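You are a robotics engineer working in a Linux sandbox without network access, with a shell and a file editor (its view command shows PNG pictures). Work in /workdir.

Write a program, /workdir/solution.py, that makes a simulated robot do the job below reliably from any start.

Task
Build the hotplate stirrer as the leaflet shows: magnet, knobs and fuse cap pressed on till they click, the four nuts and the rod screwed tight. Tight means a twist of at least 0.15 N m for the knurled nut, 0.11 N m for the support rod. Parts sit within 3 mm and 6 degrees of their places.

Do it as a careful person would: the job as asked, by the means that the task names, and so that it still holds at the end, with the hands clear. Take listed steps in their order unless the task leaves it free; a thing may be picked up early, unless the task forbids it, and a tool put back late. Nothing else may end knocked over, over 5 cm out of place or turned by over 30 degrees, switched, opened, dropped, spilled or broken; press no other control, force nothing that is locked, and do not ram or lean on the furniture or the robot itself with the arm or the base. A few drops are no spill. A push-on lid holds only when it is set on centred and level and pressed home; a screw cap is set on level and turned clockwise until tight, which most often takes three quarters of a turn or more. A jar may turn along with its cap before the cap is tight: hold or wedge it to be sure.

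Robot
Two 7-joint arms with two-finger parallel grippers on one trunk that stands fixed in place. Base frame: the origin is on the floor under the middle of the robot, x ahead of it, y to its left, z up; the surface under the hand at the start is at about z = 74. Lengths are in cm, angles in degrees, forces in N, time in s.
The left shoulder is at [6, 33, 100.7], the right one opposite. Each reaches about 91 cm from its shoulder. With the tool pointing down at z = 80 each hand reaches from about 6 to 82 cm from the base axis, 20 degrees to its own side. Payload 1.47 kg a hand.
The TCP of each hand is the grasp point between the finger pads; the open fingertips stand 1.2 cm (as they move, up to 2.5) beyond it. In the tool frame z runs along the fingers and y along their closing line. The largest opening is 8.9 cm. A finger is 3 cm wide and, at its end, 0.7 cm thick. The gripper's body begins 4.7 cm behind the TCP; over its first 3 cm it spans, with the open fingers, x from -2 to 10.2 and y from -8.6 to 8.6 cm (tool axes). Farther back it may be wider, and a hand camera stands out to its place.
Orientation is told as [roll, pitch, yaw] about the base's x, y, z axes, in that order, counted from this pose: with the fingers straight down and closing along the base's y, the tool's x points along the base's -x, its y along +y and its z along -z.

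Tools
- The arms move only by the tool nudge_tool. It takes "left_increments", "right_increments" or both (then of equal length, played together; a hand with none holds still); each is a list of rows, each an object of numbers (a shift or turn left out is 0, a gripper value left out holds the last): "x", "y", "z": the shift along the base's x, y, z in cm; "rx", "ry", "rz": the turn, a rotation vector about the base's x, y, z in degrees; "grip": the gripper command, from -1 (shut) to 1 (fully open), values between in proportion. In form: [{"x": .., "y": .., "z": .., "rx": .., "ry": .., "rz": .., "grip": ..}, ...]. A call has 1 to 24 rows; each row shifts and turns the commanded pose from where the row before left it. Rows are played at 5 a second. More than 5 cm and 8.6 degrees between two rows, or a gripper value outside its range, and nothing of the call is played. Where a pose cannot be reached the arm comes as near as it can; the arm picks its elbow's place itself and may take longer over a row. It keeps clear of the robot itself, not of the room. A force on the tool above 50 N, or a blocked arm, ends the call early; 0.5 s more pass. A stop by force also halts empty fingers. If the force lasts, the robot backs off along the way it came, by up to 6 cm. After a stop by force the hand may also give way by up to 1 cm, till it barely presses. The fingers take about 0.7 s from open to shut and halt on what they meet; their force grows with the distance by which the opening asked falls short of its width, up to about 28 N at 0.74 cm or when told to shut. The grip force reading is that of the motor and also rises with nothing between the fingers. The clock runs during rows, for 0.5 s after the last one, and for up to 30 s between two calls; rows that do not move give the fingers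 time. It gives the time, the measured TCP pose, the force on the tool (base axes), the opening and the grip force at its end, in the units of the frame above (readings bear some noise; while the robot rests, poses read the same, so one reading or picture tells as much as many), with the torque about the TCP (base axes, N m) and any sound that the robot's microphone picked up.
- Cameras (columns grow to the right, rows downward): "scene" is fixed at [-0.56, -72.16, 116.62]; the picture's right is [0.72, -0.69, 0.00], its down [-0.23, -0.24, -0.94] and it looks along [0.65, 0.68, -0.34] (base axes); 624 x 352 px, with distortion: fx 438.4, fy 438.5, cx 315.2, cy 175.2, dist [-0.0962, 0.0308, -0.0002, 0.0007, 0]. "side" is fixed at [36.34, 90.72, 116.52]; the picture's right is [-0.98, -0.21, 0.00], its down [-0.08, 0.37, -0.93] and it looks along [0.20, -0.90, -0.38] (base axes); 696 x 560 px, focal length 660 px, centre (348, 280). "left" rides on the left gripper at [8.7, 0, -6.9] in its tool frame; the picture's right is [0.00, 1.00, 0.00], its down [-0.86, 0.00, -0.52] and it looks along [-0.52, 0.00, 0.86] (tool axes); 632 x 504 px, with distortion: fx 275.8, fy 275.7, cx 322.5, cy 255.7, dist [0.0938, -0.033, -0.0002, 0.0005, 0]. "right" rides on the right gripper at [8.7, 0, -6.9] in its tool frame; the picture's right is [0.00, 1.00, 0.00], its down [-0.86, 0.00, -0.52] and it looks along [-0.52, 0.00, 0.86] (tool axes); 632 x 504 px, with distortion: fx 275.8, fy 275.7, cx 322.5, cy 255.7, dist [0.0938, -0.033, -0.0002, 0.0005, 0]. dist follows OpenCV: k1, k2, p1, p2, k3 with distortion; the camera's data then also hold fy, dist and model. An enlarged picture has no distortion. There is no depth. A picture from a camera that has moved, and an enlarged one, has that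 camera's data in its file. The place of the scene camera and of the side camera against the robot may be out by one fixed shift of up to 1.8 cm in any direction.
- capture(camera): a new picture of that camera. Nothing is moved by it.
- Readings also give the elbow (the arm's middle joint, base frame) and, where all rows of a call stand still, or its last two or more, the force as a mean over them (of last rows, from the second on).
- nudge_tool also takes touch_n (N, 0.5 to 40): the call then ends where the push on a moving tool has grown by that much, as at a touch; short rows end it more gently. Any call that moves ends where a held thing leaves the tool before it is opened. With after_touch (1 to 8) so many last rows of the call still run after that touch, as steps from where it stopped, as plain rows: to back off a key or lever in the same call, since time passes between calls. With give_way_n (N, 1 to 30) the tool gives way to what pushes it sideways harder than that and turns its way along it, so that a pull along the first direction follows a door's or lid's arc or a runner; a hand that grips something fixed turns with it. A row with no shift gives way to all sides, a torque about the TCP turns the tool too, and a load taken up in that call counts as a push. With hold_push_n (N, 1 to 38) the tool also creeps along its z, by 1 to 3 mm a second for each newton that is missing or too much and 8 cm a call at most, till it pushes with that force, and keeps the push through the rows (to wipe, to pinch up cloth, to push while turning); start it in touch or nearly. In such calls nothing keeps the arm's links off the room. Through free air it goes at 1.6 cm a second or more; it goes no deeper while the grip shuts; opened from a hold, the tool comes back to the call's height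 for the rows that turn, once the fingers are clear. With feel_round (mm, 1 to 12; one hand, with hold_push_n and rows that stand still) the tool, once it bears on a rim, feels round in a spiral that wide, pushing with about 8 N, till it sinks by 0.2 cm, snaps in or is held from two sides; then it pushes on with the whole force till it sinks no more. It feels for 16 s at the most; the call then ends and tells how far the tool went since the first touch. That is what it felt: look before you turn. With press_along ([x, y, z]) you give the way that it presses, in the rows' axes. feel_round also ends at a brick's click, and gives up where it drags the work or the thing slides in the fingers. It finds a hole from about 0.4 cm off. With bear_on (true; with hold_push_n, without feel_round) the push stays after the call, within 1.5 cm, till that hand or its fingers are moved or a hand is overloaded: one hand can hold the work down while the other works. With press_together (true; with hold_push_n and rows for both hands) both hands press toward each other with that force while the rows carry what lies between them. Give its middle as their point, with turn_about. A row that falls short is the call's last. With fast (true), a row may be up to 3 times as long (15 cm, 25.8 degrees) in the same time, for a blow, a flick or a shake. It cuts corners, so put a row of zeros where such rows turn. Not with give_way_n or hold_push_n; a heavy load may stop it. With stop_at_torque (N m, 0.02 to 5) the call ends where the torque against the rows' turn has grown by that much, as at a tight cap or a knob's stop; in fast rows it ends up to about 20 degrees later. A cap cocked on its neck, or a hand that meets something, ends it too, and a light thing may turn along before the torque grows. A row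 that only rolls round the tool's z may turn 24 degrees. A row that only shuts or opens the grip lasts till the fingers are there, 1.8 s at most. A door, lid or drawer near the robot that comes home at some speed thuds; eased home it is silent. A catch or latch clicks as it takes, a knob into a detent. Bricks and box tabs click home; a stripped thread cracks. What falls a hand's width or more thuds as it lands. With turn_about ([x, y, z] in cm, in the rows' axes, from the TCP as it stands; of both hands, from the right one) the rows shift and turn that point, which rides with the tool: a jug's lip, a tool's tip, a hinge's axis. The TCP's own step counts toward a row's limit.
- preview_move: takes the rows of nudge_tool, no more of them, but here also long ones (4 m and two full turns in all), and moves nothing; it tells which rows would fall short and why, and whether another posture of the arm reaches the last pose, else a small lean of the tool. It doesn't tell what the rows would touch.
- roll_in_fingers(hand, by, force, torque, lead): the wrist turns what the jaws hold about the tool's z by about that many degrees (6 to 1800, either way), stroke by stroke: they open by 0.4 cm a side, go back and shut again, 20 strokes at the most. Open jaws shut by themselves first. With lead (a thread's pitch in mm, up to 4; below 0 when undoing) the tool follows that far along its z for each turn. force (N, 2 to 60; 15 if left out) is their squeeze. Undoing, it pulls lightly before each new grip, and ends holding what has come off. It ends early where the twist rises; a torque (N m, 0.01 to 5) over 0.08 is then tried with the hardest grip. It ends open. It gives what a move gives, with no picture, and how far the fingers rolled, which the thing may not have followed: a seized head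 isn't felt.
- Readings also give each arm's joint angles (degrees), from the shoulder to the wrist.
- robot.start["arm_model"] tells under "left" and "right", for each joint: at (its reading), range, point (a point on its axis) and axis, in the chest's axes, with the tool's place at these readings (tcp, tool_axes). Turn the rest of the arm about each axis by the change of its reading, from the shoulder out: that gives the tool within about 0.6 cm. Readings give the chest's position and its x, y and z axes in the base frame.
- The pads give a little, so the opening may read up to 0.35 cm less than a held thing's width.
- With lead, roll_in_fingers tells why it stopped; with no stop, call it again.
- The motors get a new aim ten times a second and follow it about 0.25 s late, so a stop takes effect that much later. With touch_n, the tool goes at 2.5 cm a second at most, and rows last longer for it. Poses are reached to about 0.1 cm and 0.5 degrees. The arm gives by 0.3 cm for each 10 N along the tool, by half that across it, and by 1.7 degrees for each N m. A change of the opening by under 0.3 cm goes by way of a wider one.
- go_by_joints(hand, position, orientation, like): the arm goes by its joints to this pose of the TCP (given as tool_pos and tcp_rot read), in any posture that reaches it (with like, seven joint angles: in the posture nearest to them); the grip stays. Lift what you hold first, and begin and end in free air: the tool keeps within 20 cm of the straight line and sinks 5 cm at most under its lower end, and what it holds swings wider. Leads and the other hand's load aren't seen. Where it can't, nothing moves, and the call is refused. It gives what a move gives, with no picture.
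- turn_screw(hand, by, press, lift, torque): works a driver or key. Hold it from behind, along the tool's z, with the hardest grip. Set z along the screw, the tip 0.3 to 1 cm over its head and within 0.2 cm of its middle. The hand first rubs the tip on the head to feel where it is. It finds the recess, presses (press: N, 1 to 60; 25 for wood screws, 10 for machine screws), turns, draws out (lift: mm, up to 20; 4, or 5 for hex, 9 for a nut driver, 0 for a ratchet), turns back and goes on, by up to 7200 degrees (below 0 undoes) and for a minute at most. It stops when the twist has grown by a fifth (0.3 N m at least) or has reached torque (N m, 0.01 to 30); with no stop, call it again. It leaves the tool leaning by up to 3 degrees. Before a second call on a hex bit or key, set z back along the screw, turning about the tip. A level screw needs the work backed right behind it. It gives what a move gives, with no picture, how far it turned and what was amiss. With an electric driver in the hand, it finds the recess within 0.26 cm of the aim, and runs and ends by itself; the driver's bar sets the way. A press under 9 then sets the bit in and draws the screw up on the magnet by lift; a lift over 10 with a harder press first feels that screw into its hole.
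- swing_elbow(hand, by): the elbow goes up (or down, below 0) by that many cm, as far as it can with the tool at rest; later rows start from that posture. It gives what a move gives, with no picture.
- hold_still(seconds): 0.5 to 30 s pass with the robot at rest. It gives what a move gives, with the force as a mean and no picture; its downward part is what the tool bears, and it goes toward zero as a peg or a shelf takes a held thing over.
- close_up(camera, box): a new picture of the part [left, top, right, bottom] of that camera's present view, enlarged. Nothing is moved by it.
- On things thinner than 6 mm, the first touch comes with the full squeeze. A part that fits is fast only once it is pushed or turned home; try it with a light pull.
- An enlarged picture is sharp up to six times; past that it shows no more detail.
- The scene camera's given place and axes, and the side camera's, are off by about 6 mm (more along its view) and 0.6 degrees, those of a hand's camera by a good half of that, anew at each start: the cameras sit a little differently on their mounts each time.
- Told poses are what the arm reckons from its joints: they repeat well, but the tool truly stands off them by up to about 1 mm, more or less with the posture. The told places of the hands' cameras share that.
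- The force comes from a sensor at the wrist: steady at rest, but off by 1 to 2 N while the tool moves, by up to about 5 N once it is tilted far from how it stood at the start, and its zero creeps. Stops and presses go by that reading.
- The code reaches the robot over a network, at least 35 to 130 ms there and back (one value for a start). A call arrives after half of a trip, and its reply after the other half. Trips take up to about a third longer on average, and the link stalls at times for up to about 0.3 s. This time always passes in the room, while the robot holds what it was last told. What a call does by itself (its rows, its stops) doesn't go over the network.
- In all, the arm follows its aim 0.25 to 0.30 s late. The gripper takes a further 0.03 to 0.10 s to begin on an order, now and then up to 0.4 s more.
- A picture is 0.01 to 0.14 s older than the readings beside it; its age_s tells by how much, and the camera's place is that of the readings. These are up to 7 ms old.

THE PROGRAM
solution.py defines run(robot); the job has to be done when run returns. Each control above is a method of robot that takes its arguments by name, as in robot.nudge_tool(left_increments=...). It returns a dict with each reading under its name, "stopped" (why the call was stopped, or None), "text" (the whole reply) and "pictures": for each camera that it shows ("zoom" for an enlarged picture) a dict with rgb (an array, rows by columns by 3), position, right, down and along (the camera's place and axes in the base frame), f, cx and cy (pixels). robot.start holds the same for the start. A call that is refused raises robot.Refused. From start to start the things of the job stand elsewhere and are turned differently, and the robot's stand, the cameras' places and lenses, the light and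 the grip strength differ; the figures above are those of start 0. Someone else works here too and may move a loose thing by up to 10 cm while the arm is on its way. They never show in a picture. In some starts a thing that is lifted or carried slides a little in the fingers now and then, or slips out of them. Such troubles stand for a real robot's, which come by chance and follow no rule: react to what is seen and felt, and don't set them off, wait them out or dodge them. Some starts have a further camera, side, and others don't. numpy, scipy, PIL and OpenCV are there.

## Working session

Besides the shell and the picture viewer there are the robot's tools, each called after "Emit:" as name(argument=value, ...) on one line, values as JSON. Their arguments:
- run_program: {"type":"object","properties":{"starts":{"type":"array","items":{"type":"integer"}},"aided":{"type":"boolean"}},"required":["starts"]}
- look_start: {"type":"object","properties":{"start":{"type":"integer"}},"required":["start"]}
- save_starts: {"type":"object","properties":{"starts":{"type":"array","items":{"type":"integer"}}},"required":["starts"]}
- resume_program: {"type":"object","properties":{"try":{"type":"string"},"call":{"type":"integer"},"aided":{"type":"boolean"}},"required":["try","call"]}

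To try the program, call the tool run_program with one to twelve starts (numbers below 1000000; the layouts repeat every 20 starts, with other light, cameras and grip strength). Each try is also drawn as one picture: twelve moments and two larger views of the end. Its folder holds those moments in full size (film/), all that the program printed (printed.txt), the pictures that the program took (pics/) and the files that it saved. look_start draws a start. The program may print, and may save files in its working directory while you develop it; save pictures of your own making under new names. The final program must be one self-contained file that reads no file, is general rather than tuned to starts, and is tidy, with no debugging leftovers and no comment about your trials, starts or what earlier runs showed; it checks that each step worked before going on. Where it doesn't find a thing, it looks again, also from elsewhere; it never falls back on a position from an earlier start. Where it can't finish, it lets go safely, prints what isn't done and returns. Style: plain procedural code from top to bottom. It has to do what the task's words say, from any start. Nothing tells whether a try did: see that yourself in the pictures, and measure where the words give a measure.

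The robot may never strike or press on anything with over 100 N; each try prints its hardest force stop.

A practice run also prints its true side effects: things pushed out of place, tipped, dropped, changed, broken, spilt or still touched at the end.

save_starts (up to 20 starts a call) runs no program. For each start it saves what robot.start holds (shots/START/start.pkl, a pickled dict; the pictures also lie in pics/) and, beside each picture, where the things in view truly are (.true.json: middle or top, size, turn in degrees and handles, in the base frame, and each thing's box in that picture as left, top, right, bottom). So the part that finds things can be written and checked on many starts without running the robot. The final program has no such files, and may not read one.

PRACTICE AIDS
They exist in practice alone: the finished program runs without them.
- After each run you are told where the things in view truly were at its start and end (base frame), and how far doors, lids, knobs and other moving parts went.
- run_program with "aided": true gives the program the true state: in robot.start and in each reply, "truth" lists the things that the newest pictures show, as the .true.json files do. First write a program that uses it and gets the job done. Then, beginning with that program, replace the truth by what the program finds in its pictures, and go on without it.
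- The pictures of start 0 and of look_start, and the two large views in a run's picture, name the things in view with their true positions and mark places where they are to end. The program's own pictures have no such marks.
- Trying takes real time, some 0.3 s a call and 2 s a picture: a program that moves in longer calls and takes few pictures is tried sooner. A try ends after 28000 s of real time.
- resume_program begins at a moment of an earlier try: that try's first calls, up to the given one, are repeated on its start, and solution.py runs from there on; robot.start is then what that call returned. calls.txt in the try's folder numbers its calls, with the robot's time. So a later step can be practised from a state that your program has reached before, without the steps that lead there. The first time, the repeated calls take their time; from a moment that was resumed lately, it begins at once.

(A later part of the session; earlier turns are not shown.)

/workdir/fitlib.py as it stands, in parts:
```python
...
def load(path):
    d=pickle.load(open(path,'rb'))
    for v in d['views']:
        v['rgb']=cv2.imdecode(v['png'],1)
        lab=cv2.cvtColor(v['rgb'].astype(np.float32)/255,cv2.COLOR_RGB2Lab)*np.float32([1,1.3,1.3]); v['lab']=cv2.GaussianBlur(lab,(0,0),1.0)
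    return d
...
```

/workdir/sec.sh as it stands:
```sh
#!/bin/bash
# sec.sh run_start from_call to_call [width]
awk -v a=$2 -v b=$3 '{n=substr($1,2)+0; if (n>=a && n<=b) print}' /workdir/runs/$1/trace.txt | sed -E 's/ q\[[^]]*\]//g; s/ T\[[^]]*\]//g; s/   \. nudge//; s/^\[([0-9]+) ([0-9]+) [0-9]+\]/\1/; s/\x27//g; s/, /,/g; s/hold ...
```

View /workdir/tmp/a.png

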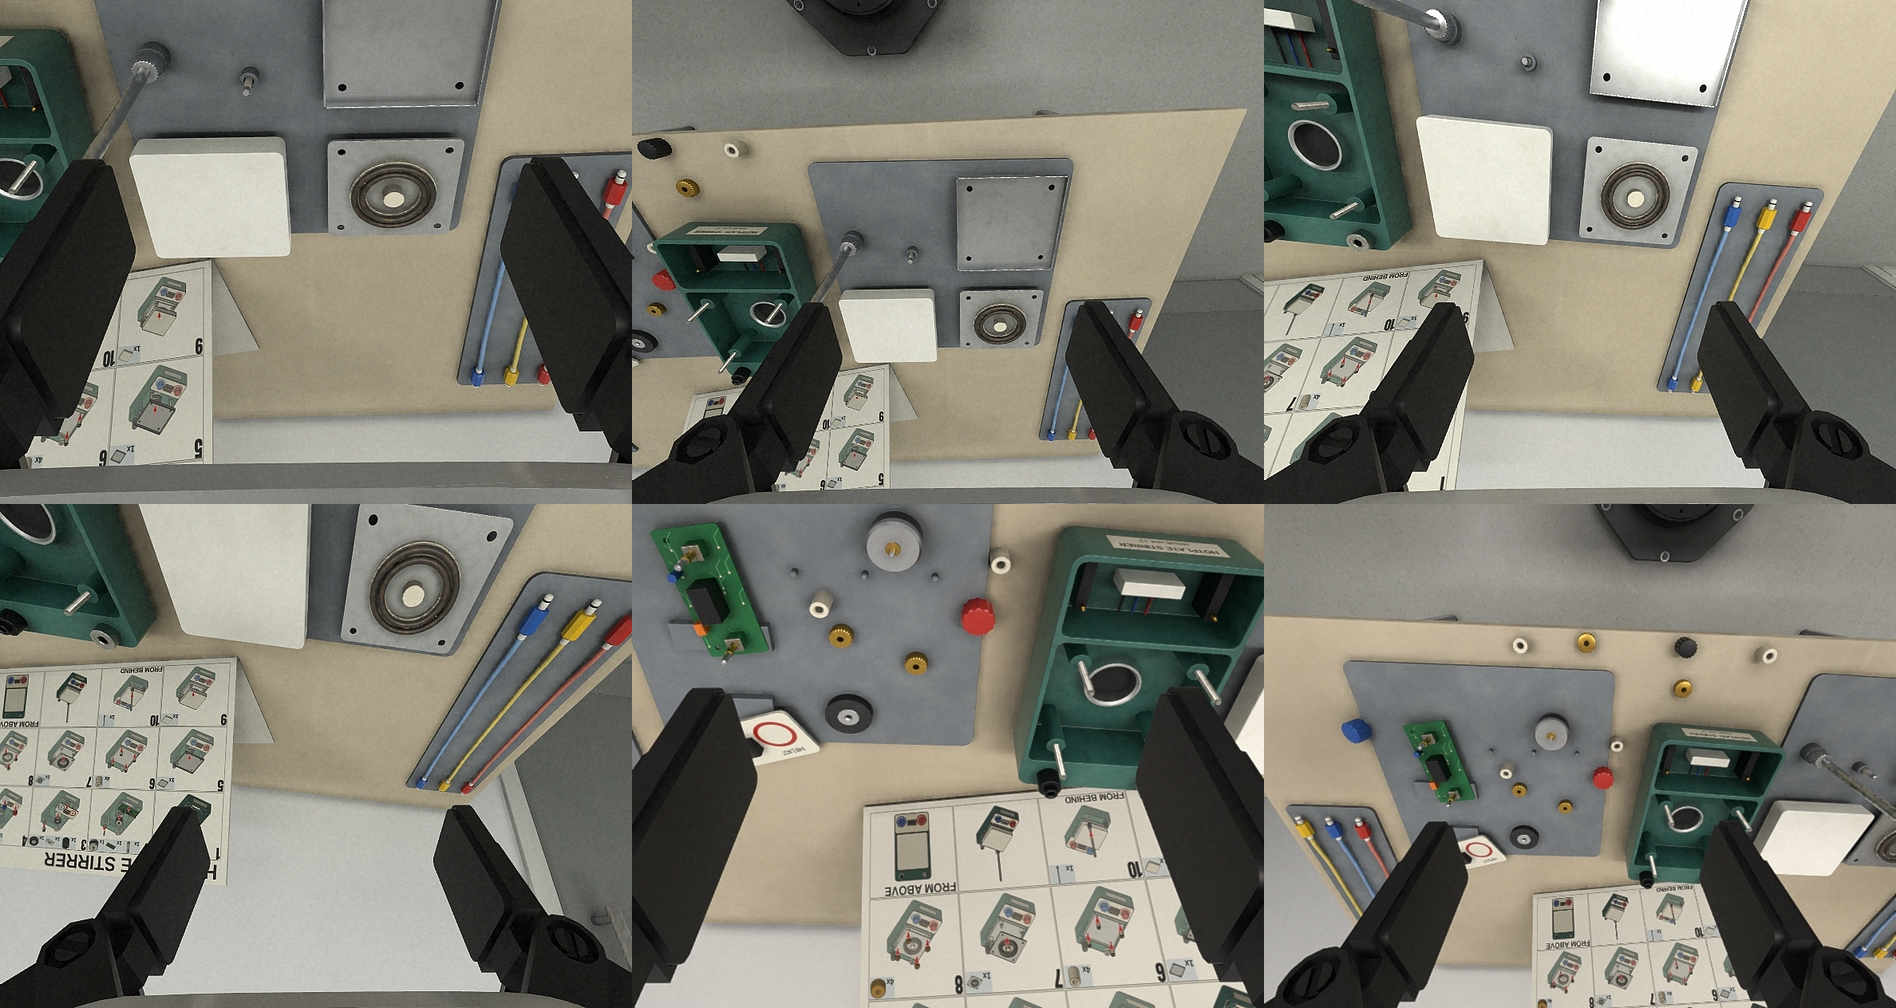

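```bash
cd /workdir; grep -n "TROUBLE\|DONE" runs/026_start179/trace.txt | cut -c1-120 | tail -32; ./sec.sh 026_start179 735 830 220
```

```text
31:[33 82 208] TROUBLE in set_housing RuntimeError('the fingers missed the spacer')
94:[85 188 396] DONE fuse
129:[114 237 486] DONE board
159:[138 273 561] DONE motor
191:[164 317 641] DONE cap
223:[190 360 724] DONE panel
247:[208 391 791] DONE magnet
301:[249 454 916] DONE red knob
338:[279 497 1000] DONE blue knob
373:[305 544 1103] DONE shield
404:[330 590 1190] DONE spacer
438:[358 630 1269] DONE spacer
475:[389 680 1373] DONE spacer
506:[427 759 1510] TROUBLE in build_in RuntimeError('the spacer cannot be taken where it is')
519:[433 767 1527] TROUBLE in build_in RuntimeError('the spacer cannot be taken where it is')
545:[461 820 1643] TROUBLE in build_in RuntimeError('the spacer cannot be taken where it is')
557:[467 834 1669] TROUBLE in build_in RuntimeError('the spacer cannot be taken where it is')
570:[473 842 1683] TROUBLE in build_in RuntimeError('the spacer cannot be taken where it is')
582:[479 850 1701] TROUBLE in build_in RuntimeError('the spacer cannot be taken where it is')
633:[528 935 1927] DONE spacer
669:[558 979 2053] DONE heater
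744:[624 1104 2536] DONE nut
819:[690 1223 2967] DONE nut
895:[757 1350 3410] DONE nut
912:[769 1374 3449] TROUBLE in build_in RuntimeError('the nut has left the fingers')
1058:[905 1636 5183] TROUBLE in build_in RuntimeError('the nut does not get tight')
1222:[1052 1954 6484] TROUBLE in build_in RuntimeError('the nut does not get tight')
1343:[1165 2181 7350] TROUBLE in build_in RuntimeError('the nut does not get tight')
1460:[1274 2400 8159] TROUBLE in build_in RuntimeError('the nut does not get tight')
1565:[1371 2598 8813] TROUBLE in build_in KeyError('robot time cap')
735  1  l [49.54,6.46,84.92] [0.1,0.0,-52.2] F[-0.69,0.29,-0.52] w2.17/28  
736  14 {stop_at_torque: 0.06} l [49.59,6.36,84.83] [-0.2,-0.1,-16.7] F[-0.1,-2.7,1.0] w2.03/28  
737  1  l [49.61,6.47,84.74] [-0.2,-0.1,-16.8] F[-0.54,0.03,0.58] w2.83/0  
738  14  l [49.65,6.47,84.81] [0.0,-0.3,-51.7] F[-0.9,0.5,-0.6] w2.87/0  
739  1  l [49.57,6.5,85.05] [-0.2,0.5,-52.0] F[-0.5,0.4,-0.5] w2.87/0  
740  1  l [49.55,6.48,85.05] [-0.1,0.5,-52.1] F[-0.76,0.17,-0.58] w2.17/28  
741  14 {stop_at_torque: 0.06} l [49.52,6.39,84.95] [-0.2,0.3,-16.7] F[0.7,-2.2,1.2] w2.03/28  
742  1  l [49.58,6.51,84.89] [-0.2,0.3,-16.7] F[-0.27,-0.34,0.11] w2.87/0  
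743  14  l [49.49,6.49,84.91] [-0.3,0.4,-51.9] F[-0.5,0.5,-0.5] w2.87/0  
744  1  l [49.54,6.48,84.9] [-0.2,0.4,-51.9] F[-0.29,0.66,-0.49] w2.13/28  
745  14 {stop_at_torque: 0.06} l [49.62,6.32,84.85] [-0.3,0.7,130.3] F[0.1,1.0,0.0] w2.03/28 STOP 9 (left hand): the torque grew by the amount asked; the commanded pose is n 
746  1  l [49.62,6.32,84.85] [-0.3,0.7,130.9] F[-0.48,0.22,-0.2] w2.87/0  
747  1  l [49.57,6.47,84.98] [0.1,0.4,130.9] F[-0.3,0.5,-0.5] w2.87/0  
748  1  l [49.54,6.46,84.97] [0.1,0.4,130.9] F[-0.67,0.1,-0.31] w2.03/28  
749  7 {stop_at_torque: 0.06} l [49.55,6.44,84.97] [0.0,0.2,130.0] F[-0.6,-0.6,-0.5] w2.03/28 STOP 2 (left hand): the torque grew by the amount asked; the commanded pose is n 
750  1  l [49.55,6.45,84.97] [0.0,0.3,130.0] F[-0.56,0.02,-0.5] w2.87/0  
750 tighten_nut
751  1  l [49.55,6.45,84.97] [0.0,0.2,130.0] F[-0.37,0.08,-0.51] w2.03/28  
752  20 {stop_at_torque: 0.205} l [49.56,6.45,84.97] [0.0,0.2,124.7] F[-0.7,0.6,-0.2] w2.03/28 STOP 4 (left hand): the torque grew by the amount asked; the commanded pose is n 
753  5  l [49.56,6.46,84.97] [0.0,0.2,118.0] F[0.5,-0.3,-0.5] w2.03/28  
754  1  l [49.56,6.44,84.97] [0.0,0.2,117.6] F[-0.53,0.39,-0.58] w2.87/0  
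754 let_go
755  1  l [49.56,6.45,84.97] [0.0,0.2,117.6] F[-0.55,0.39,-0.66] w3.57/0  
756  4  l [49.53,6.42,88.97] [0.0,0.3,117.6] F[-0.3,0.3,-0.7] w3.57/0  
757 seen_home #86 nut [49.63  6.42 82.79] yaw 90.0 tilt 0.4 support 1.00 moved [ 0.02 -0.01 -0.01] 
757 DONE nut
757 build_in (nut,-2.89,-5.0,8.3,9.33,4)
758  24  l [56.72,56.82,104.03] [0.4,-0.2,173.8] F[-0.3,0.2,0.0] w3.57/0  
759  1  l [56.71,56.79,103.98] [0.3,-0.2,173.8] F[-0.28,0.47,-0.38] w3.57/0  
760  14  r [58.82,-22.62,85.84] [0.0,0.0,-108.7] F[0.4,0.2,0.2] w3.57/0  
762  9  r [58.9,-22.5,85.89] [0.0,-0.1,-49.0] F[0.4,0.1,0.3] w3.57/0  
763 inspect #87 nut [ 58.81 -22.58  75.1 ] yaw -60.7 tilt 0.0 support 0.95 moved [-0.07 -0.    0.2 ] 
763 plan right cost 0.0 lean 0 drop 0.00 take [ 58.81 -22.58  77.31] w55 put [48.9  -3.54 85.66] w48 cpu 0.0
763 pick nut
764  3  r [58.8,-22.55,80.82] [-0.2,0.0,-44.2] F[0.2,0.3,0.3] w3.29/0  
765  11 {touch_n: 4} r [58.8,-22.61,77.31] [0.1,0.4,-43.7] F[0.4,0.1,0.1] w3.29/0  
766  1  r [58.8,-22.62,77.33] [0.2,-0.3,-44.2] F[0.3,0.0,0.3] w3.29/0  
767  1  r [58.79,-22.61,77.32] [0.2,-0.3,-44.2] F[0.44,0.09,0.36] w2.17/28  
767 lift
768  5 {touch_n: 9} r [58.75,-22.59,79.32] [0.2,-0.3,-44.2] F[0.3,0.3,-0.4] w2.17/28  
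768 put_in (nut,-2.89,-5.0,8.3,9.33,4)
769  13  r [57.7,-20.56,87.27] [0.2,-0.1,-40.6] F[-0.5,0.1,0.1] w0.00/23 STOP 7 (right hand): the held thing left the tool; the commanded pose is now the 
769 TROUBLE in build_in RuntimeError(the nut has left the fingers)
769 recover
769 let_go
770  1  r [57.68,-20.3,87.32] [0.3,-0.3,-40.4] F[0.33,0.26,0.17] w0.80/0  
771  4  r [57.6,-20.27,91.34] [0.3,-0.3,-40.4] F[0.3,0.4,0.3] w0.80/0  
771 build_in (nut,-2.89,-5.0,8.3,9.33,4)
772  3  r [57.72,-20.58,86.29] [-0.2,0.3,-26.8] F[0.6,0.1,0.1] w0.80/0  
774  9  r [57.74,-20.56,86.24] [0.4,-0.3,-86.3] F[0.5,0.2,-0.2] w0.80/0  
775 inspect #88 nut [ 61.84 -21.68  75.13] yaw 0.7 tilt 0.0 support 0.89 moved [ 4.13 -1.12 -0.18] 
775 plan right cost 0.6 lean 0 drop 0.00 take [ 61.85 -21.69  77.31] w93 put [48.9  -3.54 85.66] w93 cpu 0.0
775 pick nut
776  4  r [61.85,-21.76,80.84] [-0.3,0.2,-81.8] F[0.3,0.8,0.3] w3.29/0  
777  1  r [61.8,-21.63,80.8] [0.2,-0.3,-81.3] F[0.1,0.1,0.3] w3.29/0  
778  1  r [61.95,-21.72,80.89] [-0.2,0.2,-81.8] F[0.1,0.2,0.3] w3.29/0  
779  1  r [61.82,-21.67,80.81] [0.3,-0.3,-81.8] F[0.6,0.5,0.0] w3.29/0  
780  11 {touch_n: 4} r [61.82,-21.64,77.25] [-0.3,0.2,-81.3] F[0.4,0.1,0.2] w3.29/0  
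781  1  r [61.83,-21.75,77.24] [0.2,0.2,-81.8] F[0.4,0.3,0.4] w3.29/0  
782  1  r [61.88,-21.63,77.39] [0.2,-0.3,-81.3] F[0.3,0.5,0.0] w3.29/0  
783  1  r [61.89,-21.73,77.29] [-0.3,0.3,-81.8] F[0.2,0.1,0.3] w3.29/0  
784  1  r [61.79,-21.73,77.3] [-0.3,0.3,-81.8] F[0.16,0.15,0.1] w2.03/28  
784 lift
785  5 {touch_n: 9} r [61.87,-21.67,79.33] [-0.3,0.3,-81.8] F[0.3,0.1,-0.2] w2.03/28  
785 put_in (nut,-2.89,-5.0,8.3,9.33,4)
786  13  r [48.86,-3.55,87.24] [-0.2,-0.2,-58.4] F[0.3,0.2,-0.3] w2.03/28  
787 check_hold #89 nut [48.88 -3.58 85.03] yaw -58.4 tilt 0.3 support 0.83 moved [ 0.02 -0.02  0.  ] 
788 track_housing #90 housing [52.18  1.18 78.65] yaw -3.5 tilt 0.0 support 0.82 moved [ 0.04 -0.06 -0.  ] TRUE [52.1,1.2,78.7] -4 T0
789  1  r [49.0,-3.66,87.23] [0.5,0.1,-58.5] F[0.2,0.2,-0.3] w2.03/28  
790  1  r [48.97,-3.54,87.19] [-0.2,-0.2,-58.4] F[0.0,0.2,-0.4] w2.03/28  
791  1  r [49.0,-3.66,87.23] [0.0,0.3,-58.5] F[0.2,0.2,-0.1] w2.03/28  
792  2 {touch_n: 4} r [48.91,-3.62,86.53] [-0.2,-0.3,-58.5] F[0.4,0.4,-0.2] w2.03/28  
793  1  r [48.93,-3.62,86.53] [0.0,0.2,-58.0] F[0.2,0.3,-0.1] w2.03/28  
794  10 {touch_n: 2.5} r [48.96,-3.65,85.44] [0.0,0.2,-58.0] F[0.3,0.1,-0.3] w2.03/28  
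795  5 {HP: 4} r [48.99,-3.56,84.91] [-0.1,0.2,-58.0] F[-0.38,-0.28,2.1] w2.03/28  
795 screw_down
795 free_windings (15,339) cpu 0.1
796  1  r [48.98,-3.57,84.91] [0.0,0.2,-58.0] F[0.18,0.35,0.26] w2.87/0  
797  1  r [48.98,-3.57,84.91] [0.0,0.2,-58.0] F[0.21,0.35,0.26] w2.03/28  
798  11 {stop_at_torque: 0.06} r [48.99,-3.57,84.79] [0.0,-0.1,55.1] F[0.1,1.6,4.1] w2.03/28  
799  1  r [48.98,-3.6,84.77] [0.1,0.0,54.8] F[0.5,0.45,0.25] w2.87/0  
800  14  r [48.9,-3.64,84.7] [0.1,0.0,20.2] F[-2.0,-2.4,7.8] w2.87/0  
801  1  r [49.0,-3.54,84.71] [0.0,0.3,20.0] F[-0.7,-0.9,3.1] w2.87/0  
802  1  r [49.04,-3.54,84.74] [0.0,0.3,20.0] F[0.38,0.2,1.88] w2.13/28  
803  14 {stop_at_torque: 0.06} r [49.05,-3.49,84.75] [0.1,-0.1,54.9] F[-0.4,2.5,1.7] w2.03/29  
804  1  r [49.1,-3.61,84.72] [-0.2,0.2,55.0] F[0.84,0.42,1.98] w2.83/0  
805  14  r [49.07,-3.51,84.69] [0.0,0.0,19.9] F[1.1,0.3,2.6] w2.87/0  
806  1  r [49.09,-3.48,84.71] [0.0,0.0,19.6] F[0.63,-0.16,3.39] w2.13/28  
807  14 {stop_at_torque: 0.06} r [49.06,-3.66,84.71] [0.0,0.1,-27.5] F[0.7,-0.2,2.1] w2.03/28 STOP 4 (right hand): the torque grew by the amount asked; the commanded pose is  
808  1  r [49.08,-3.56,84.73] [-0.1,0.3,-27.5] F[-0.62,-0.46,1.01] w2.83/0  
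809  1  r [49.11,-3.55,84.94] [0.2,-0.2,-27.5] F[0.5,0.4,0.1] w2.87/0  
810  1  r [49.06,-3.59,84.94] [0.2,-0.1,-27.5] F[0.02,0.12,0.11] w2.03/28  
811  12 {stop_at_torque: 0.06} r [49.02,-3.55,84.9] [0.3,0.0,55.6] F[-1.3,1.4,2.3] w2.03/28  
812  1  r [49.02,-3.66,84.78] [0.3,-0.1,55.6] F[-0.01,0.56,0.63] w2.87/0  
813  14  r [49.06,-3.57,84.79] [-0.1,-0.2,18.9] F[0.2,0.6,-0.1] w2.87/0  
814  1  r [49.05,-3.56,84.79] [0.0,-0.2,19.0] F[0.15,0.27,0.08] w2.13/28  
815  14 {stop_at_torque: 0.06} r [49.01,-3.53,84.75] [0.2,-0.2,55.5] F[-1.0,2.6,1.8] w2.03/28  
816  1  r [49.07,-3.68,84.71] [0.1,-0.2,55.4] F[0.32,0.13,2.12] w2.87/0  
817  14  r [49.01,-3.66,84.69] [0.1,-0.3,19.8] F[-0.1,-0.4,3.8] w2.87/0  
818  1  r [49.07,-3.52,84.81] [0.3,0.2,19.4] F[-0.1,0.4,0.0] w2.83/0  
819  1  r [49.06,-3.49,84.88] [0.0,0.3,19.3] F[0.04,0.18,0.23] w2.13/27  
820  14 {stop_at_torque: 0.06} r [49.09,-3.46,84.83] [0.1,0.2,54.8] F[-0.2,0.1,2.3] w2.03/28  
821  1  r [49.05,-3.55,84.71] [0.1,0.2,54.8] F[-0.1,0.33,1.33] w2.87/0  
822  14  r [49.05,-3.43,84.76] [0.0,0.0,19.7] F[0.2,0.4,0.2] w2.87/0  
823  1  r [49.04,-3.46,84.74] [0.0,0.0,19.6] F[0.07,0.42,0.76] w2.13/28  
824  14 {stop_at_torque: 0.06} r [48.96,-3.67,84.74] [-0.3,-0.1,-85.6] F[-0.6,0.2,0.9] w2.03/28 STOP 6 (right hand): the torque grew by the amount asked; the commanded pose is  
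825  1  r [48.96,-3.67,84.73] [-0.4,-0.1,-85.6] F[-0.11,0.19,0.27] w2.87/0  
826  1  r [49.04,-3.56,84.88] [0.1,-0.1,-85.6] F[0.1,0.0,0.3] w2.87/0  
827  1  r [48.97,-3.57,84.86] [0.0,-0.1,-85.5] F[-1.47,-0.27,0.48] w2.03/28  
828  10 {stop_at_torque: 0.06} r [49.01,-3.54,84.87] [0.3,0.0,55.1] F[-1.2,0.2,0.2] w2.03/28  
829  1  r [49.09,-3.58,84.83] [0.3,0.1,55.2] F[-0.01,0.28,0.12] w2.87/0  
830  14  r [49.05,-3.55,84.86] [-0.1,-0.2,19.6] F[0.5,0.4,0.5] w2.87/0  
```

```bash
cd /workdir; ./sec.sh 026_start179 690 734 200 | head -50; ./sec.sh 026_start179 880 925 200; ls runs/026_start179/fits | grep -i "nut.jpg" | tr '\n' ' '
```

```text
690 seen_home #82 nut [58.94 -4.32 82.67] yaw -149.7 tilt 0.4 support 0.92 moved [ 0.03 -0.02 -0.13] 
690 DONE nut
690 build_in (nut,-2.89,5.0,8.3,9.33,4)
691  4  r [56.55,-10.6,85.9] [-0.1,0.0,-155.9] F[0.6,0.1,0.3] w3.57/0  
693  9  r [56.6,-10.54,85.84] [0.1,-0.1,-96.2] F[0.2,0.0,0.3] w3.57/0  
694 inspect #83 nut [ 56.56 -10.82  75.05] yaw -0.1 tilt 0.0 support 0.97 moved [ 0.02 -0.34  0.15] 
694 plan left cost 0.5 lean 0 drop 0.00 take [ 56.58 -10.81  77.31] w120 put [49.56  6.3  85.66] w122 cpu 0.2
694 pick nut
695  18  r [56.69,-56.59,104.05] [-0.1,0.0,-144.8] F[0.2,0.2,-0.1] w3.57/0  
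696  23  l [55.28,-9.66,103.97] [0.1,-0.2,78.8] F[-0.6,0.1,-0.6] w3.33/0  
697  11  l [56.53,-10.83,80.81] [0.1,0.3,78.8] F[-0.5,0.6,-0.4] w3.33/0  
698  11 {touch_n: 4} l [56.56,-10.79,77.28] [0.1,0.3,78.8] F[-0.5,0.1,-0.3] w3.33/0  
699  1  l [56.56,-10.8,77.29] [0.2,-0.2,78.8] F[-0.48,0.14,-0.21] w2.03/28  
699 lift
700  5 {touch_n: 9} l [56.57,-10.81,79.29] [0.2,-0.2,78.8] F[-0.7,0.2,-0.7] w2.03/27  
700 put_in (nut,-2.89,5.0,8.3,9.33,4)
701  12  l [49.56,6.22,87.2] [-0.4,0.1,90.1] F[-0.8,0.3,-1.0] w2.03/28  
702 check_hold #84 nut [49.58  6.28 85.  ] yaw 90.1 tilt 0.4 support 0.95 moved [0.   0.07 0.01] 
703 track_housing #85 housing [52.14  1.24 78.65] yaw -4.1 tilt 0.0 support 0.79 moved [0.01 0.1  0.  ] TRUE [52.1,1.2,78.7] -4 T0
704  1  l [49.55,6.42,87.3] [0.2,0.1,90.1] F[-0.5,0.2,-0.8] w2.03/28  
705  1  l [49.65,6.35,87.17] [0.1,0.1,90.1] F[-0.6,0.5,-0.9] w2.03/28  
706  1  l [49.63,6.34,87.31] [-0.3,-0.4,90.1] F[-0.8,0.3,-0.9] w2.03/28  
707  2 {touch_n: 4} l [49.58,6.43,86.45] [0.1,0.1,90.1] F[-0.7,0.3,-0.6] w2.03/28  
708  1  l [49.6,6.3,86.58] [0.1,0.2,90.1] F[-0.7,0.3,-1.0] w2.03/29  
709  1  l [49.6,6.32,86.56] [0.1,0.1,90.1] F[-0.7,0.2,-1.1] w2.03/28  
710  1  l [49.7,6.43,86.54] [-0.3,-0.4,90.0] F[-0.4,0.5,-0.6] w2.03/28  
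711  10 {touch_n: 2.5} l [49.64,6.4,85.85] [-0.3,-0.4,90.1] F[-0.6,0.3,0.1] w2.03/28 STOP 8 (left hand): the force on the tool changed by as much as was asked; the c 
712  5 {HP: 4} l [49.59,6.38,85.55] [-0.2,-0.5,90.0] F[-3.23,1.13,2.88] w2.03/28  
712 screw_down
712 free_windings (339,15) cpu 0.1
713  1  l [49.59,6.38,85.55] [-0.3,-0.4,90.0] F[-0.73,0.22,-0.37] w2.87/0  
714  1  l [49.59,6.38,85.55] [-0.3,-0.4,90.0] F[-0.65,0.28,-0.6] w2.03/28  
715  5 {stop_at_torque: 0.06} l [49.61,6.37,85.52] [-0.2,-0.4,-16.4] F[-2.1,0.6,2.7] w2.03/28  
716  1  l [49.63,6.37,85.28] [-0.2,-0.4,-16.4] F[-0.7,0.54,0.27] w2.87/0  
717  14  l [49.66,6.4,85.31] [-0.1,-0.4,-52.3] F[-0.1,0.5,-0.3] w2.87/0  
718  1  l [49.57,6.47,85.46] [0.2,0.0,-52.5] F[-0.4,0.5,-0.7] w2.87/0  
719  1  l [49.57,6.44,85.47] [-0.1,0.2,-52.6] F[-1.84,0.45,0.03] w2.13/28  
720  14 {stop_at_torque: 0.06} l [49.56,6.38,85.36] [-0.3,0.1,-16.7] F[-1.9,-2.3,-0.4] w2.03/28  
721  1  l [49.57,6.49,85.35] [-0.3,0.2,-16.7] F[-0.85,-0.21,-0.41] w2.83/0  
722  14  l [49.65,6.45,85.33] [-0.1,0.0,-51.9] F[-0.9,0.3,-0.7] w2.87/0  
723  1  l [49.57,6.43,85.38] [-0.1,0.1,-52.0] F[-1.12,0.02,-0.41] w2.17/28  
724  14 {stop_at_torque: 0.06} l [49.56,6.39,85.28] [-0.3,0.3,-16.6] F[-2.6,-1.3,1.9] w2.03/28  
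725  1  l [49.64,6.5,85.18] [-0.1,-0.1,-16.6] F[-1.06,-0.11,0.09] w2.87/0  
726  14  l [49.64,6.48,85.18] [-0.1,0.0,-51.7] F[-0.3,0.3,-0.7] w2.83/0  
727  1  l [49.55,6.43,85.23] [-0.1,0.0,-51.9] F[-0.85,0.21,-0.26] w2.13/28  
728  14 {stop_at_torque: 0.06} l [49.54,6.41,85.09] [-0.3,0.2,-16.7] F[-2.2,-2.1,0.3] w2.03/28  
729  1  l [49.58,6.46,85.07] [-0.3,0.2,-16.7] F[-0.97,-0.06,-0.42] w2.87/0  
730  14  l [49.56,6.39,85.09] [0.0,-0.3,-51.6] F[-0.4,0.5,-0.5] w2.87/0  
731  1  l [49.53,6.46,85.06] [0.0,0.0,-52.0] F[-1.51,0.38,-0.35] w2.13/28  
732  14 {stop_at_torque: 0.06} l [49.57,6.41,84.98] [-0.3,-0.1,-16.8] F[-0.6,-2.6,1.2] w2.03/28  
880  8  r [49.1,-3.63,84.71] [0.2,-0.1,19.7] F[0.0,1.1,2.5] w2.83/0  
881  1  r [49.09,-3.56,84.74] [0.4,0.2,20.0] F[-0.34,1.69,2.7] w2.03/27  
882  20 {stop_at_torque: 0.205} r [49.09,-3.66,84.75] [0.3,0.3,-19.9] F[-0.4,1.4,3.6] w2.03/28  
883  5  r [49.08,-3.67,84.75] [0.4,0.3,-27.5] F[-0.1,1.2,3.6] w2.03/28  
884  1  r [49.06,-3.7,84.7] [0.4,0.3,-27.6] F[-0.3,0.65,3.32] w2.83/0  
885  8  r [49.04,-3.5,84.68] [-0.1,-0.2,19.9] F[1.2,1.5,2.8] w2.87/1  
886  1  r [49.01,-3.49,84.71] [0.0,-0.3,20.0] F[0.44,1.53,3.4] w2.03/28  
887  20 {stop_at_torque: 0.205} r [49.0,-3.53,84.71] [-0.1,-0.1,-19.9] F[0.2,0.7,3.8] w2.03/28  
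888  5  r [48.99,-3.54,84.71] [-0.1,0.0,-27.5] F[0.5,0.9,3.7] w2.03/28  
889  1  r [48.99,-3.54,84.68] [0.0,0.0,-27.4] F[0.28,0.51,3.16] w2.87/0  
890  8  r [49.03,-3.63,84.67] [0.0,-0.1,19.6] F[-0.3,-0.2,4.0] w2.87/0  
891  1  r [48.99,-3.6,84.71] [0.0,-0.1,19.8] F[0.04,0.64,3.05] w2.03/28  
892  20 {stop_at_torque: 0.205} r [48.98,-3.62,84.72] [0.0,0.0,-20.3] F[0.3,1.1,3.6] w2.03/28  
893  5  r [49.0,-3.57,84.72] [-0.1,0.1,-27.5] F[-1.3,0.6,3.9] w2.03/28  
894  1  r [48.93,-3.69,84.69] [-0.1,0.1,-28.0] F[-0.87,0.18,3.48] w2.83/0  
895  8  r [49.14,-3.52,84.72] [-0.1,-0.2,19.9] F[0.6,1.9,2.7] w2.87/1  
896  1  r [49.11,-3.46,84.74] [0.0,-0.2,20.0] F[0.05,1.92,3.15] w2.03/28  
897  20 {stop_at_torque: 0.205} r [49.1,-3.58,84.75] [-0.1,0.0,-19.7] F[0.4,1.4,3.5] w2.03/28  
898  5  r [49.08,-3.6,84.75] [-0.1,0.0,-27.2] F[0.4,1.0,3.6] w2.03/28  
899  1  r [49.07,-3.62,84.67] [-0.1,0.0,-27.2] F[-0.25,0.01,2.97] w2.87/0  
900  8  r [49.04,-3.57,84.69] [0.0,0.0,19.6] F[0.2,-0.1,3.4] w2.87/0  
901  1  r [49.02,-3.55,84.74] [0.0,0.0,19.7] F[-0.01,0.29,2.82] w2.03/28  
902  20 {stop_at_torque: 0.205} r [49.02,-3.52,84.74] [0.0,0.0,-20.1] F[0.1,0.6,3.3] w2.03/27  
903  5  r [49.01,-3.54,84.74] [0.0,0.0,-27.8] F[0.1,0.5,3.3] w2.03/28  
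904  1  r [49.0,-3.57,84.67] [-0.1,0.0,-27.8] F[-0.37,-0.22,2.84] w2.83/0  
905  8  r [49.01,-3.52,84.7] [0.0,0.0,19.9] F[-0.2,-0.1,2.7] w2.87/1  
905 TROUBLE in build_in RuntimeError(the nut does not get tight)
905 recover
905 let_go
906  1  r [49.01,-3.52,84.68] [0.1,0.5,20.1] F[0.14,0.48,0.96] w3.57/0  
907  5  r [49.05,-3.56,88.7] [0.1,0.4,20.0] F[0.2,0.4,0.3] w3.57/0  
907 build_in (nut,-2.89,-5.0,8.3,9.33,4)
908  3  r [49.01,-3.59,93.79] [0.0,-0.4,14.3] F[-0.1,0.5,0.1] w3.57/0  
910  9  r [49.03,-3.54,93.75] [-0.1,0.1,-45.7] F[0.5,0.5,0.3] w3.57/0  
911 inspect #91 nut [49.25 -3.86 82.47] yaw 130.6 tilt 28.8 support 0.75 moved [ 0.25 -0.29 -0.33] 
911 plan None cpu 1.0
911 set_aside nut
911 plan left cost 4.0 lean 0 drop 0.00 take [49.05 -3.62 85.33] w167 put [52.95 25.45 77.76] w159 cpu 17.1
911 pick nut
912  20  r [56.81,-56.85,104.05] [-0.1,0.3,-105.2] F[0.2,0.4,0.3] w3.57/0  
913  20  l [47.96,-2.28,104.02] [0.1,28.8,129.7] F[-0.5,0.3,-1.0] w3.33/0  
914  8  l [47.92,-2.27,88.38] [-0.2,28.9,129.5] F[-0.6,0.2,-0.9] w3.33/0  
915  1  l [47.92,-2.27,88.4] [-0.2,28.9,129.5] F[-0.8,0.2,-1.0] w3.33/0  
916  1  l [48.07,-2.37,88.42] [0.3,28.6,129.8] F[-0.5,0.4,-0.9] w3.33/0  
917  1  l [47.94,-2.33,88.31] [-0.2,28.9,129.5] F[-0.7,0.6,-0.9] w3.33/0  
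918  10 {touch_n: 4} l [49.06,-3.62,85.37] [0.2,29.0,129.7] F[-0.8,0.2,-0.6] w3.33/0  
919  1  l [49.02,-3.62,85.37] [0.2,29.0,129.7] F[-1.02,0.38,-0.61] w2.20/28  
919 lift
920  5 {touch_n: 9} l [49.03,-3.6,87.32] [0.2,28.9,129.7] F[-0.4,0.3,-1.1] w2.20/28  
920 set_down
921  16  l [52.93,25.48,99.78] [0.3,0.0,150.2] F[-0.3,0.1,-0.8] w2.20/28  
922  10  l [52.97,25.43,79.75] [-0.4,0.2,150.2] F[0.1,0.0,-0.9] w2.20/28  
923  14 {touch_n: 3} l [52.95,25.41,77.79] [-0.4,0.2,150.2] F[0.2,0.1,-0.4] w2.20/28 STOP 14 (left hand): the force on the tool changed by as much as was asked; the  
923 let_go
924  1  l [52.95,25.41,77.79] [-0.4,0.2,150.2] F[-0.01,0.25,-0.68] w2.87/0  
925  4  l [52.89,25.41,81.8] [-0.4,0.2,150.1] F[-0.3,0.3,-1.0] w2.87/0  
925 build_in (nut,-2.89,-5.0,8.3,9.33,4)
075_inspect_nut.jpg 076_check_hold_nut.jpg 078_seen_home_nut.jpg 079_inspect_nut.jpg 080_check_hold_nut.jpg 082_seen_home_nut.jpg 083_inspect_nut.jpg 084_check_hold_nut.jpg 086_seen_home_nut.jpg 087_inspect_nut.jpg 088_inspect_nut.jpg 089_check_hold_nut.jpg 091_inspect_nut.jpg 092_inspect_nut.jpg 093_check_hold_nut.jpg 095_inspect_nut.jpg 096_inspect_nut.jpg 097_inspect_nut.jpg 
```

```bash
cd /workdir; grep -n "TROUBLE\|DONE nut\|DONE heater" runs/026_start175/trace.txt | cut -c1-120; 
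```

```text
615:[510 899 1944] DONE heater
708:[594 1035 2524] DONE nut
812:[690 1222 3329] TROUBLE in build_in RuntimeError('the nut does not get tight')
854:[723 1279 3508] DONE nut
946:[806 1418 4089] DONE nut
1081:[926 1643 5036] TROUBLE in build_in RuntimeError('the nut does not get tight')
1118:[954 1690 5171] DONE nut
```

```bash
cd /workdir; cat fitlib.py | head -40; python3 - <<'E'
import pickle, cv2, numpy as np
ims=[]
for n in (75,79,83,87,88,91,92,95):
    d=pickle.load(open('runs/026_start179/fits/%03d.pkl'%n,'rb'))
    im=cv2.imdecode(d['views'][0]['png'],1)[...,::-1]
    h,w=im.shape[:2]
    c=im[h//2-170:h//2+170,w//2-200:w//2+200].copy()
    cv2.putText(c,str(n),(5,25),0,0.8,(0,0,255),2)
    ims.append(c)
cv2.imwrite('tmp/a.png',np.vstack([np.hstack(ims[:4]),np.hstack(ims[4:])]))
E
```

```text
import pickle, numpy as np, cv2, glob
src=''.join(open(f).read() for f in sorted(glob.glob('/workdir/src/*.py')))
exec(src)
np.set_printoptions(precision=2,suppress=True,linewidth=200)
def load(path):
    d=pickle.load(open(path,'rb'))
    for v in d['views']:
        v['rgb']=cv2.imdecode(v['png'],1)
        lab=cv2.cvtColor(v['rgb'].astype(np.float32)/255,cv2.COLOR_RGB2Lab)*np.float32([1,1.3,1.3]); v['lab']=cv2.GaussianBlur(lab,(0,0),1.0)
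    return d
def draw(view,shape,pose,size=None):
    im=(255*(view['rgb']/255.)**.7).astype(np.uint8)
    P,N,_=visible_edges(view,shape,pose)
    if len(P)>=3:
        off,cl=nearest_edges(view,P,N,shape['rough']); px,sc=project(view,P)
        for p,o,c,s in zip(px,off,cl,sc):
            cv2.circle(im,tuple(int(v) for v in np.round(p*8)),9,(0,255,0) if c>.5 and abs(o)<1.3*max(shape['rough'],.8/s) else (255,0,255),-1,cv2.LINE_AA,3)
    return im if size is None else cv2.resize(im,size,interpolation=cv2.INTER_AREA)
def save(name,ims): cv2.imwrite('/workdir/tmp/'+name,np.hstack(ims)[...,::-1])
```

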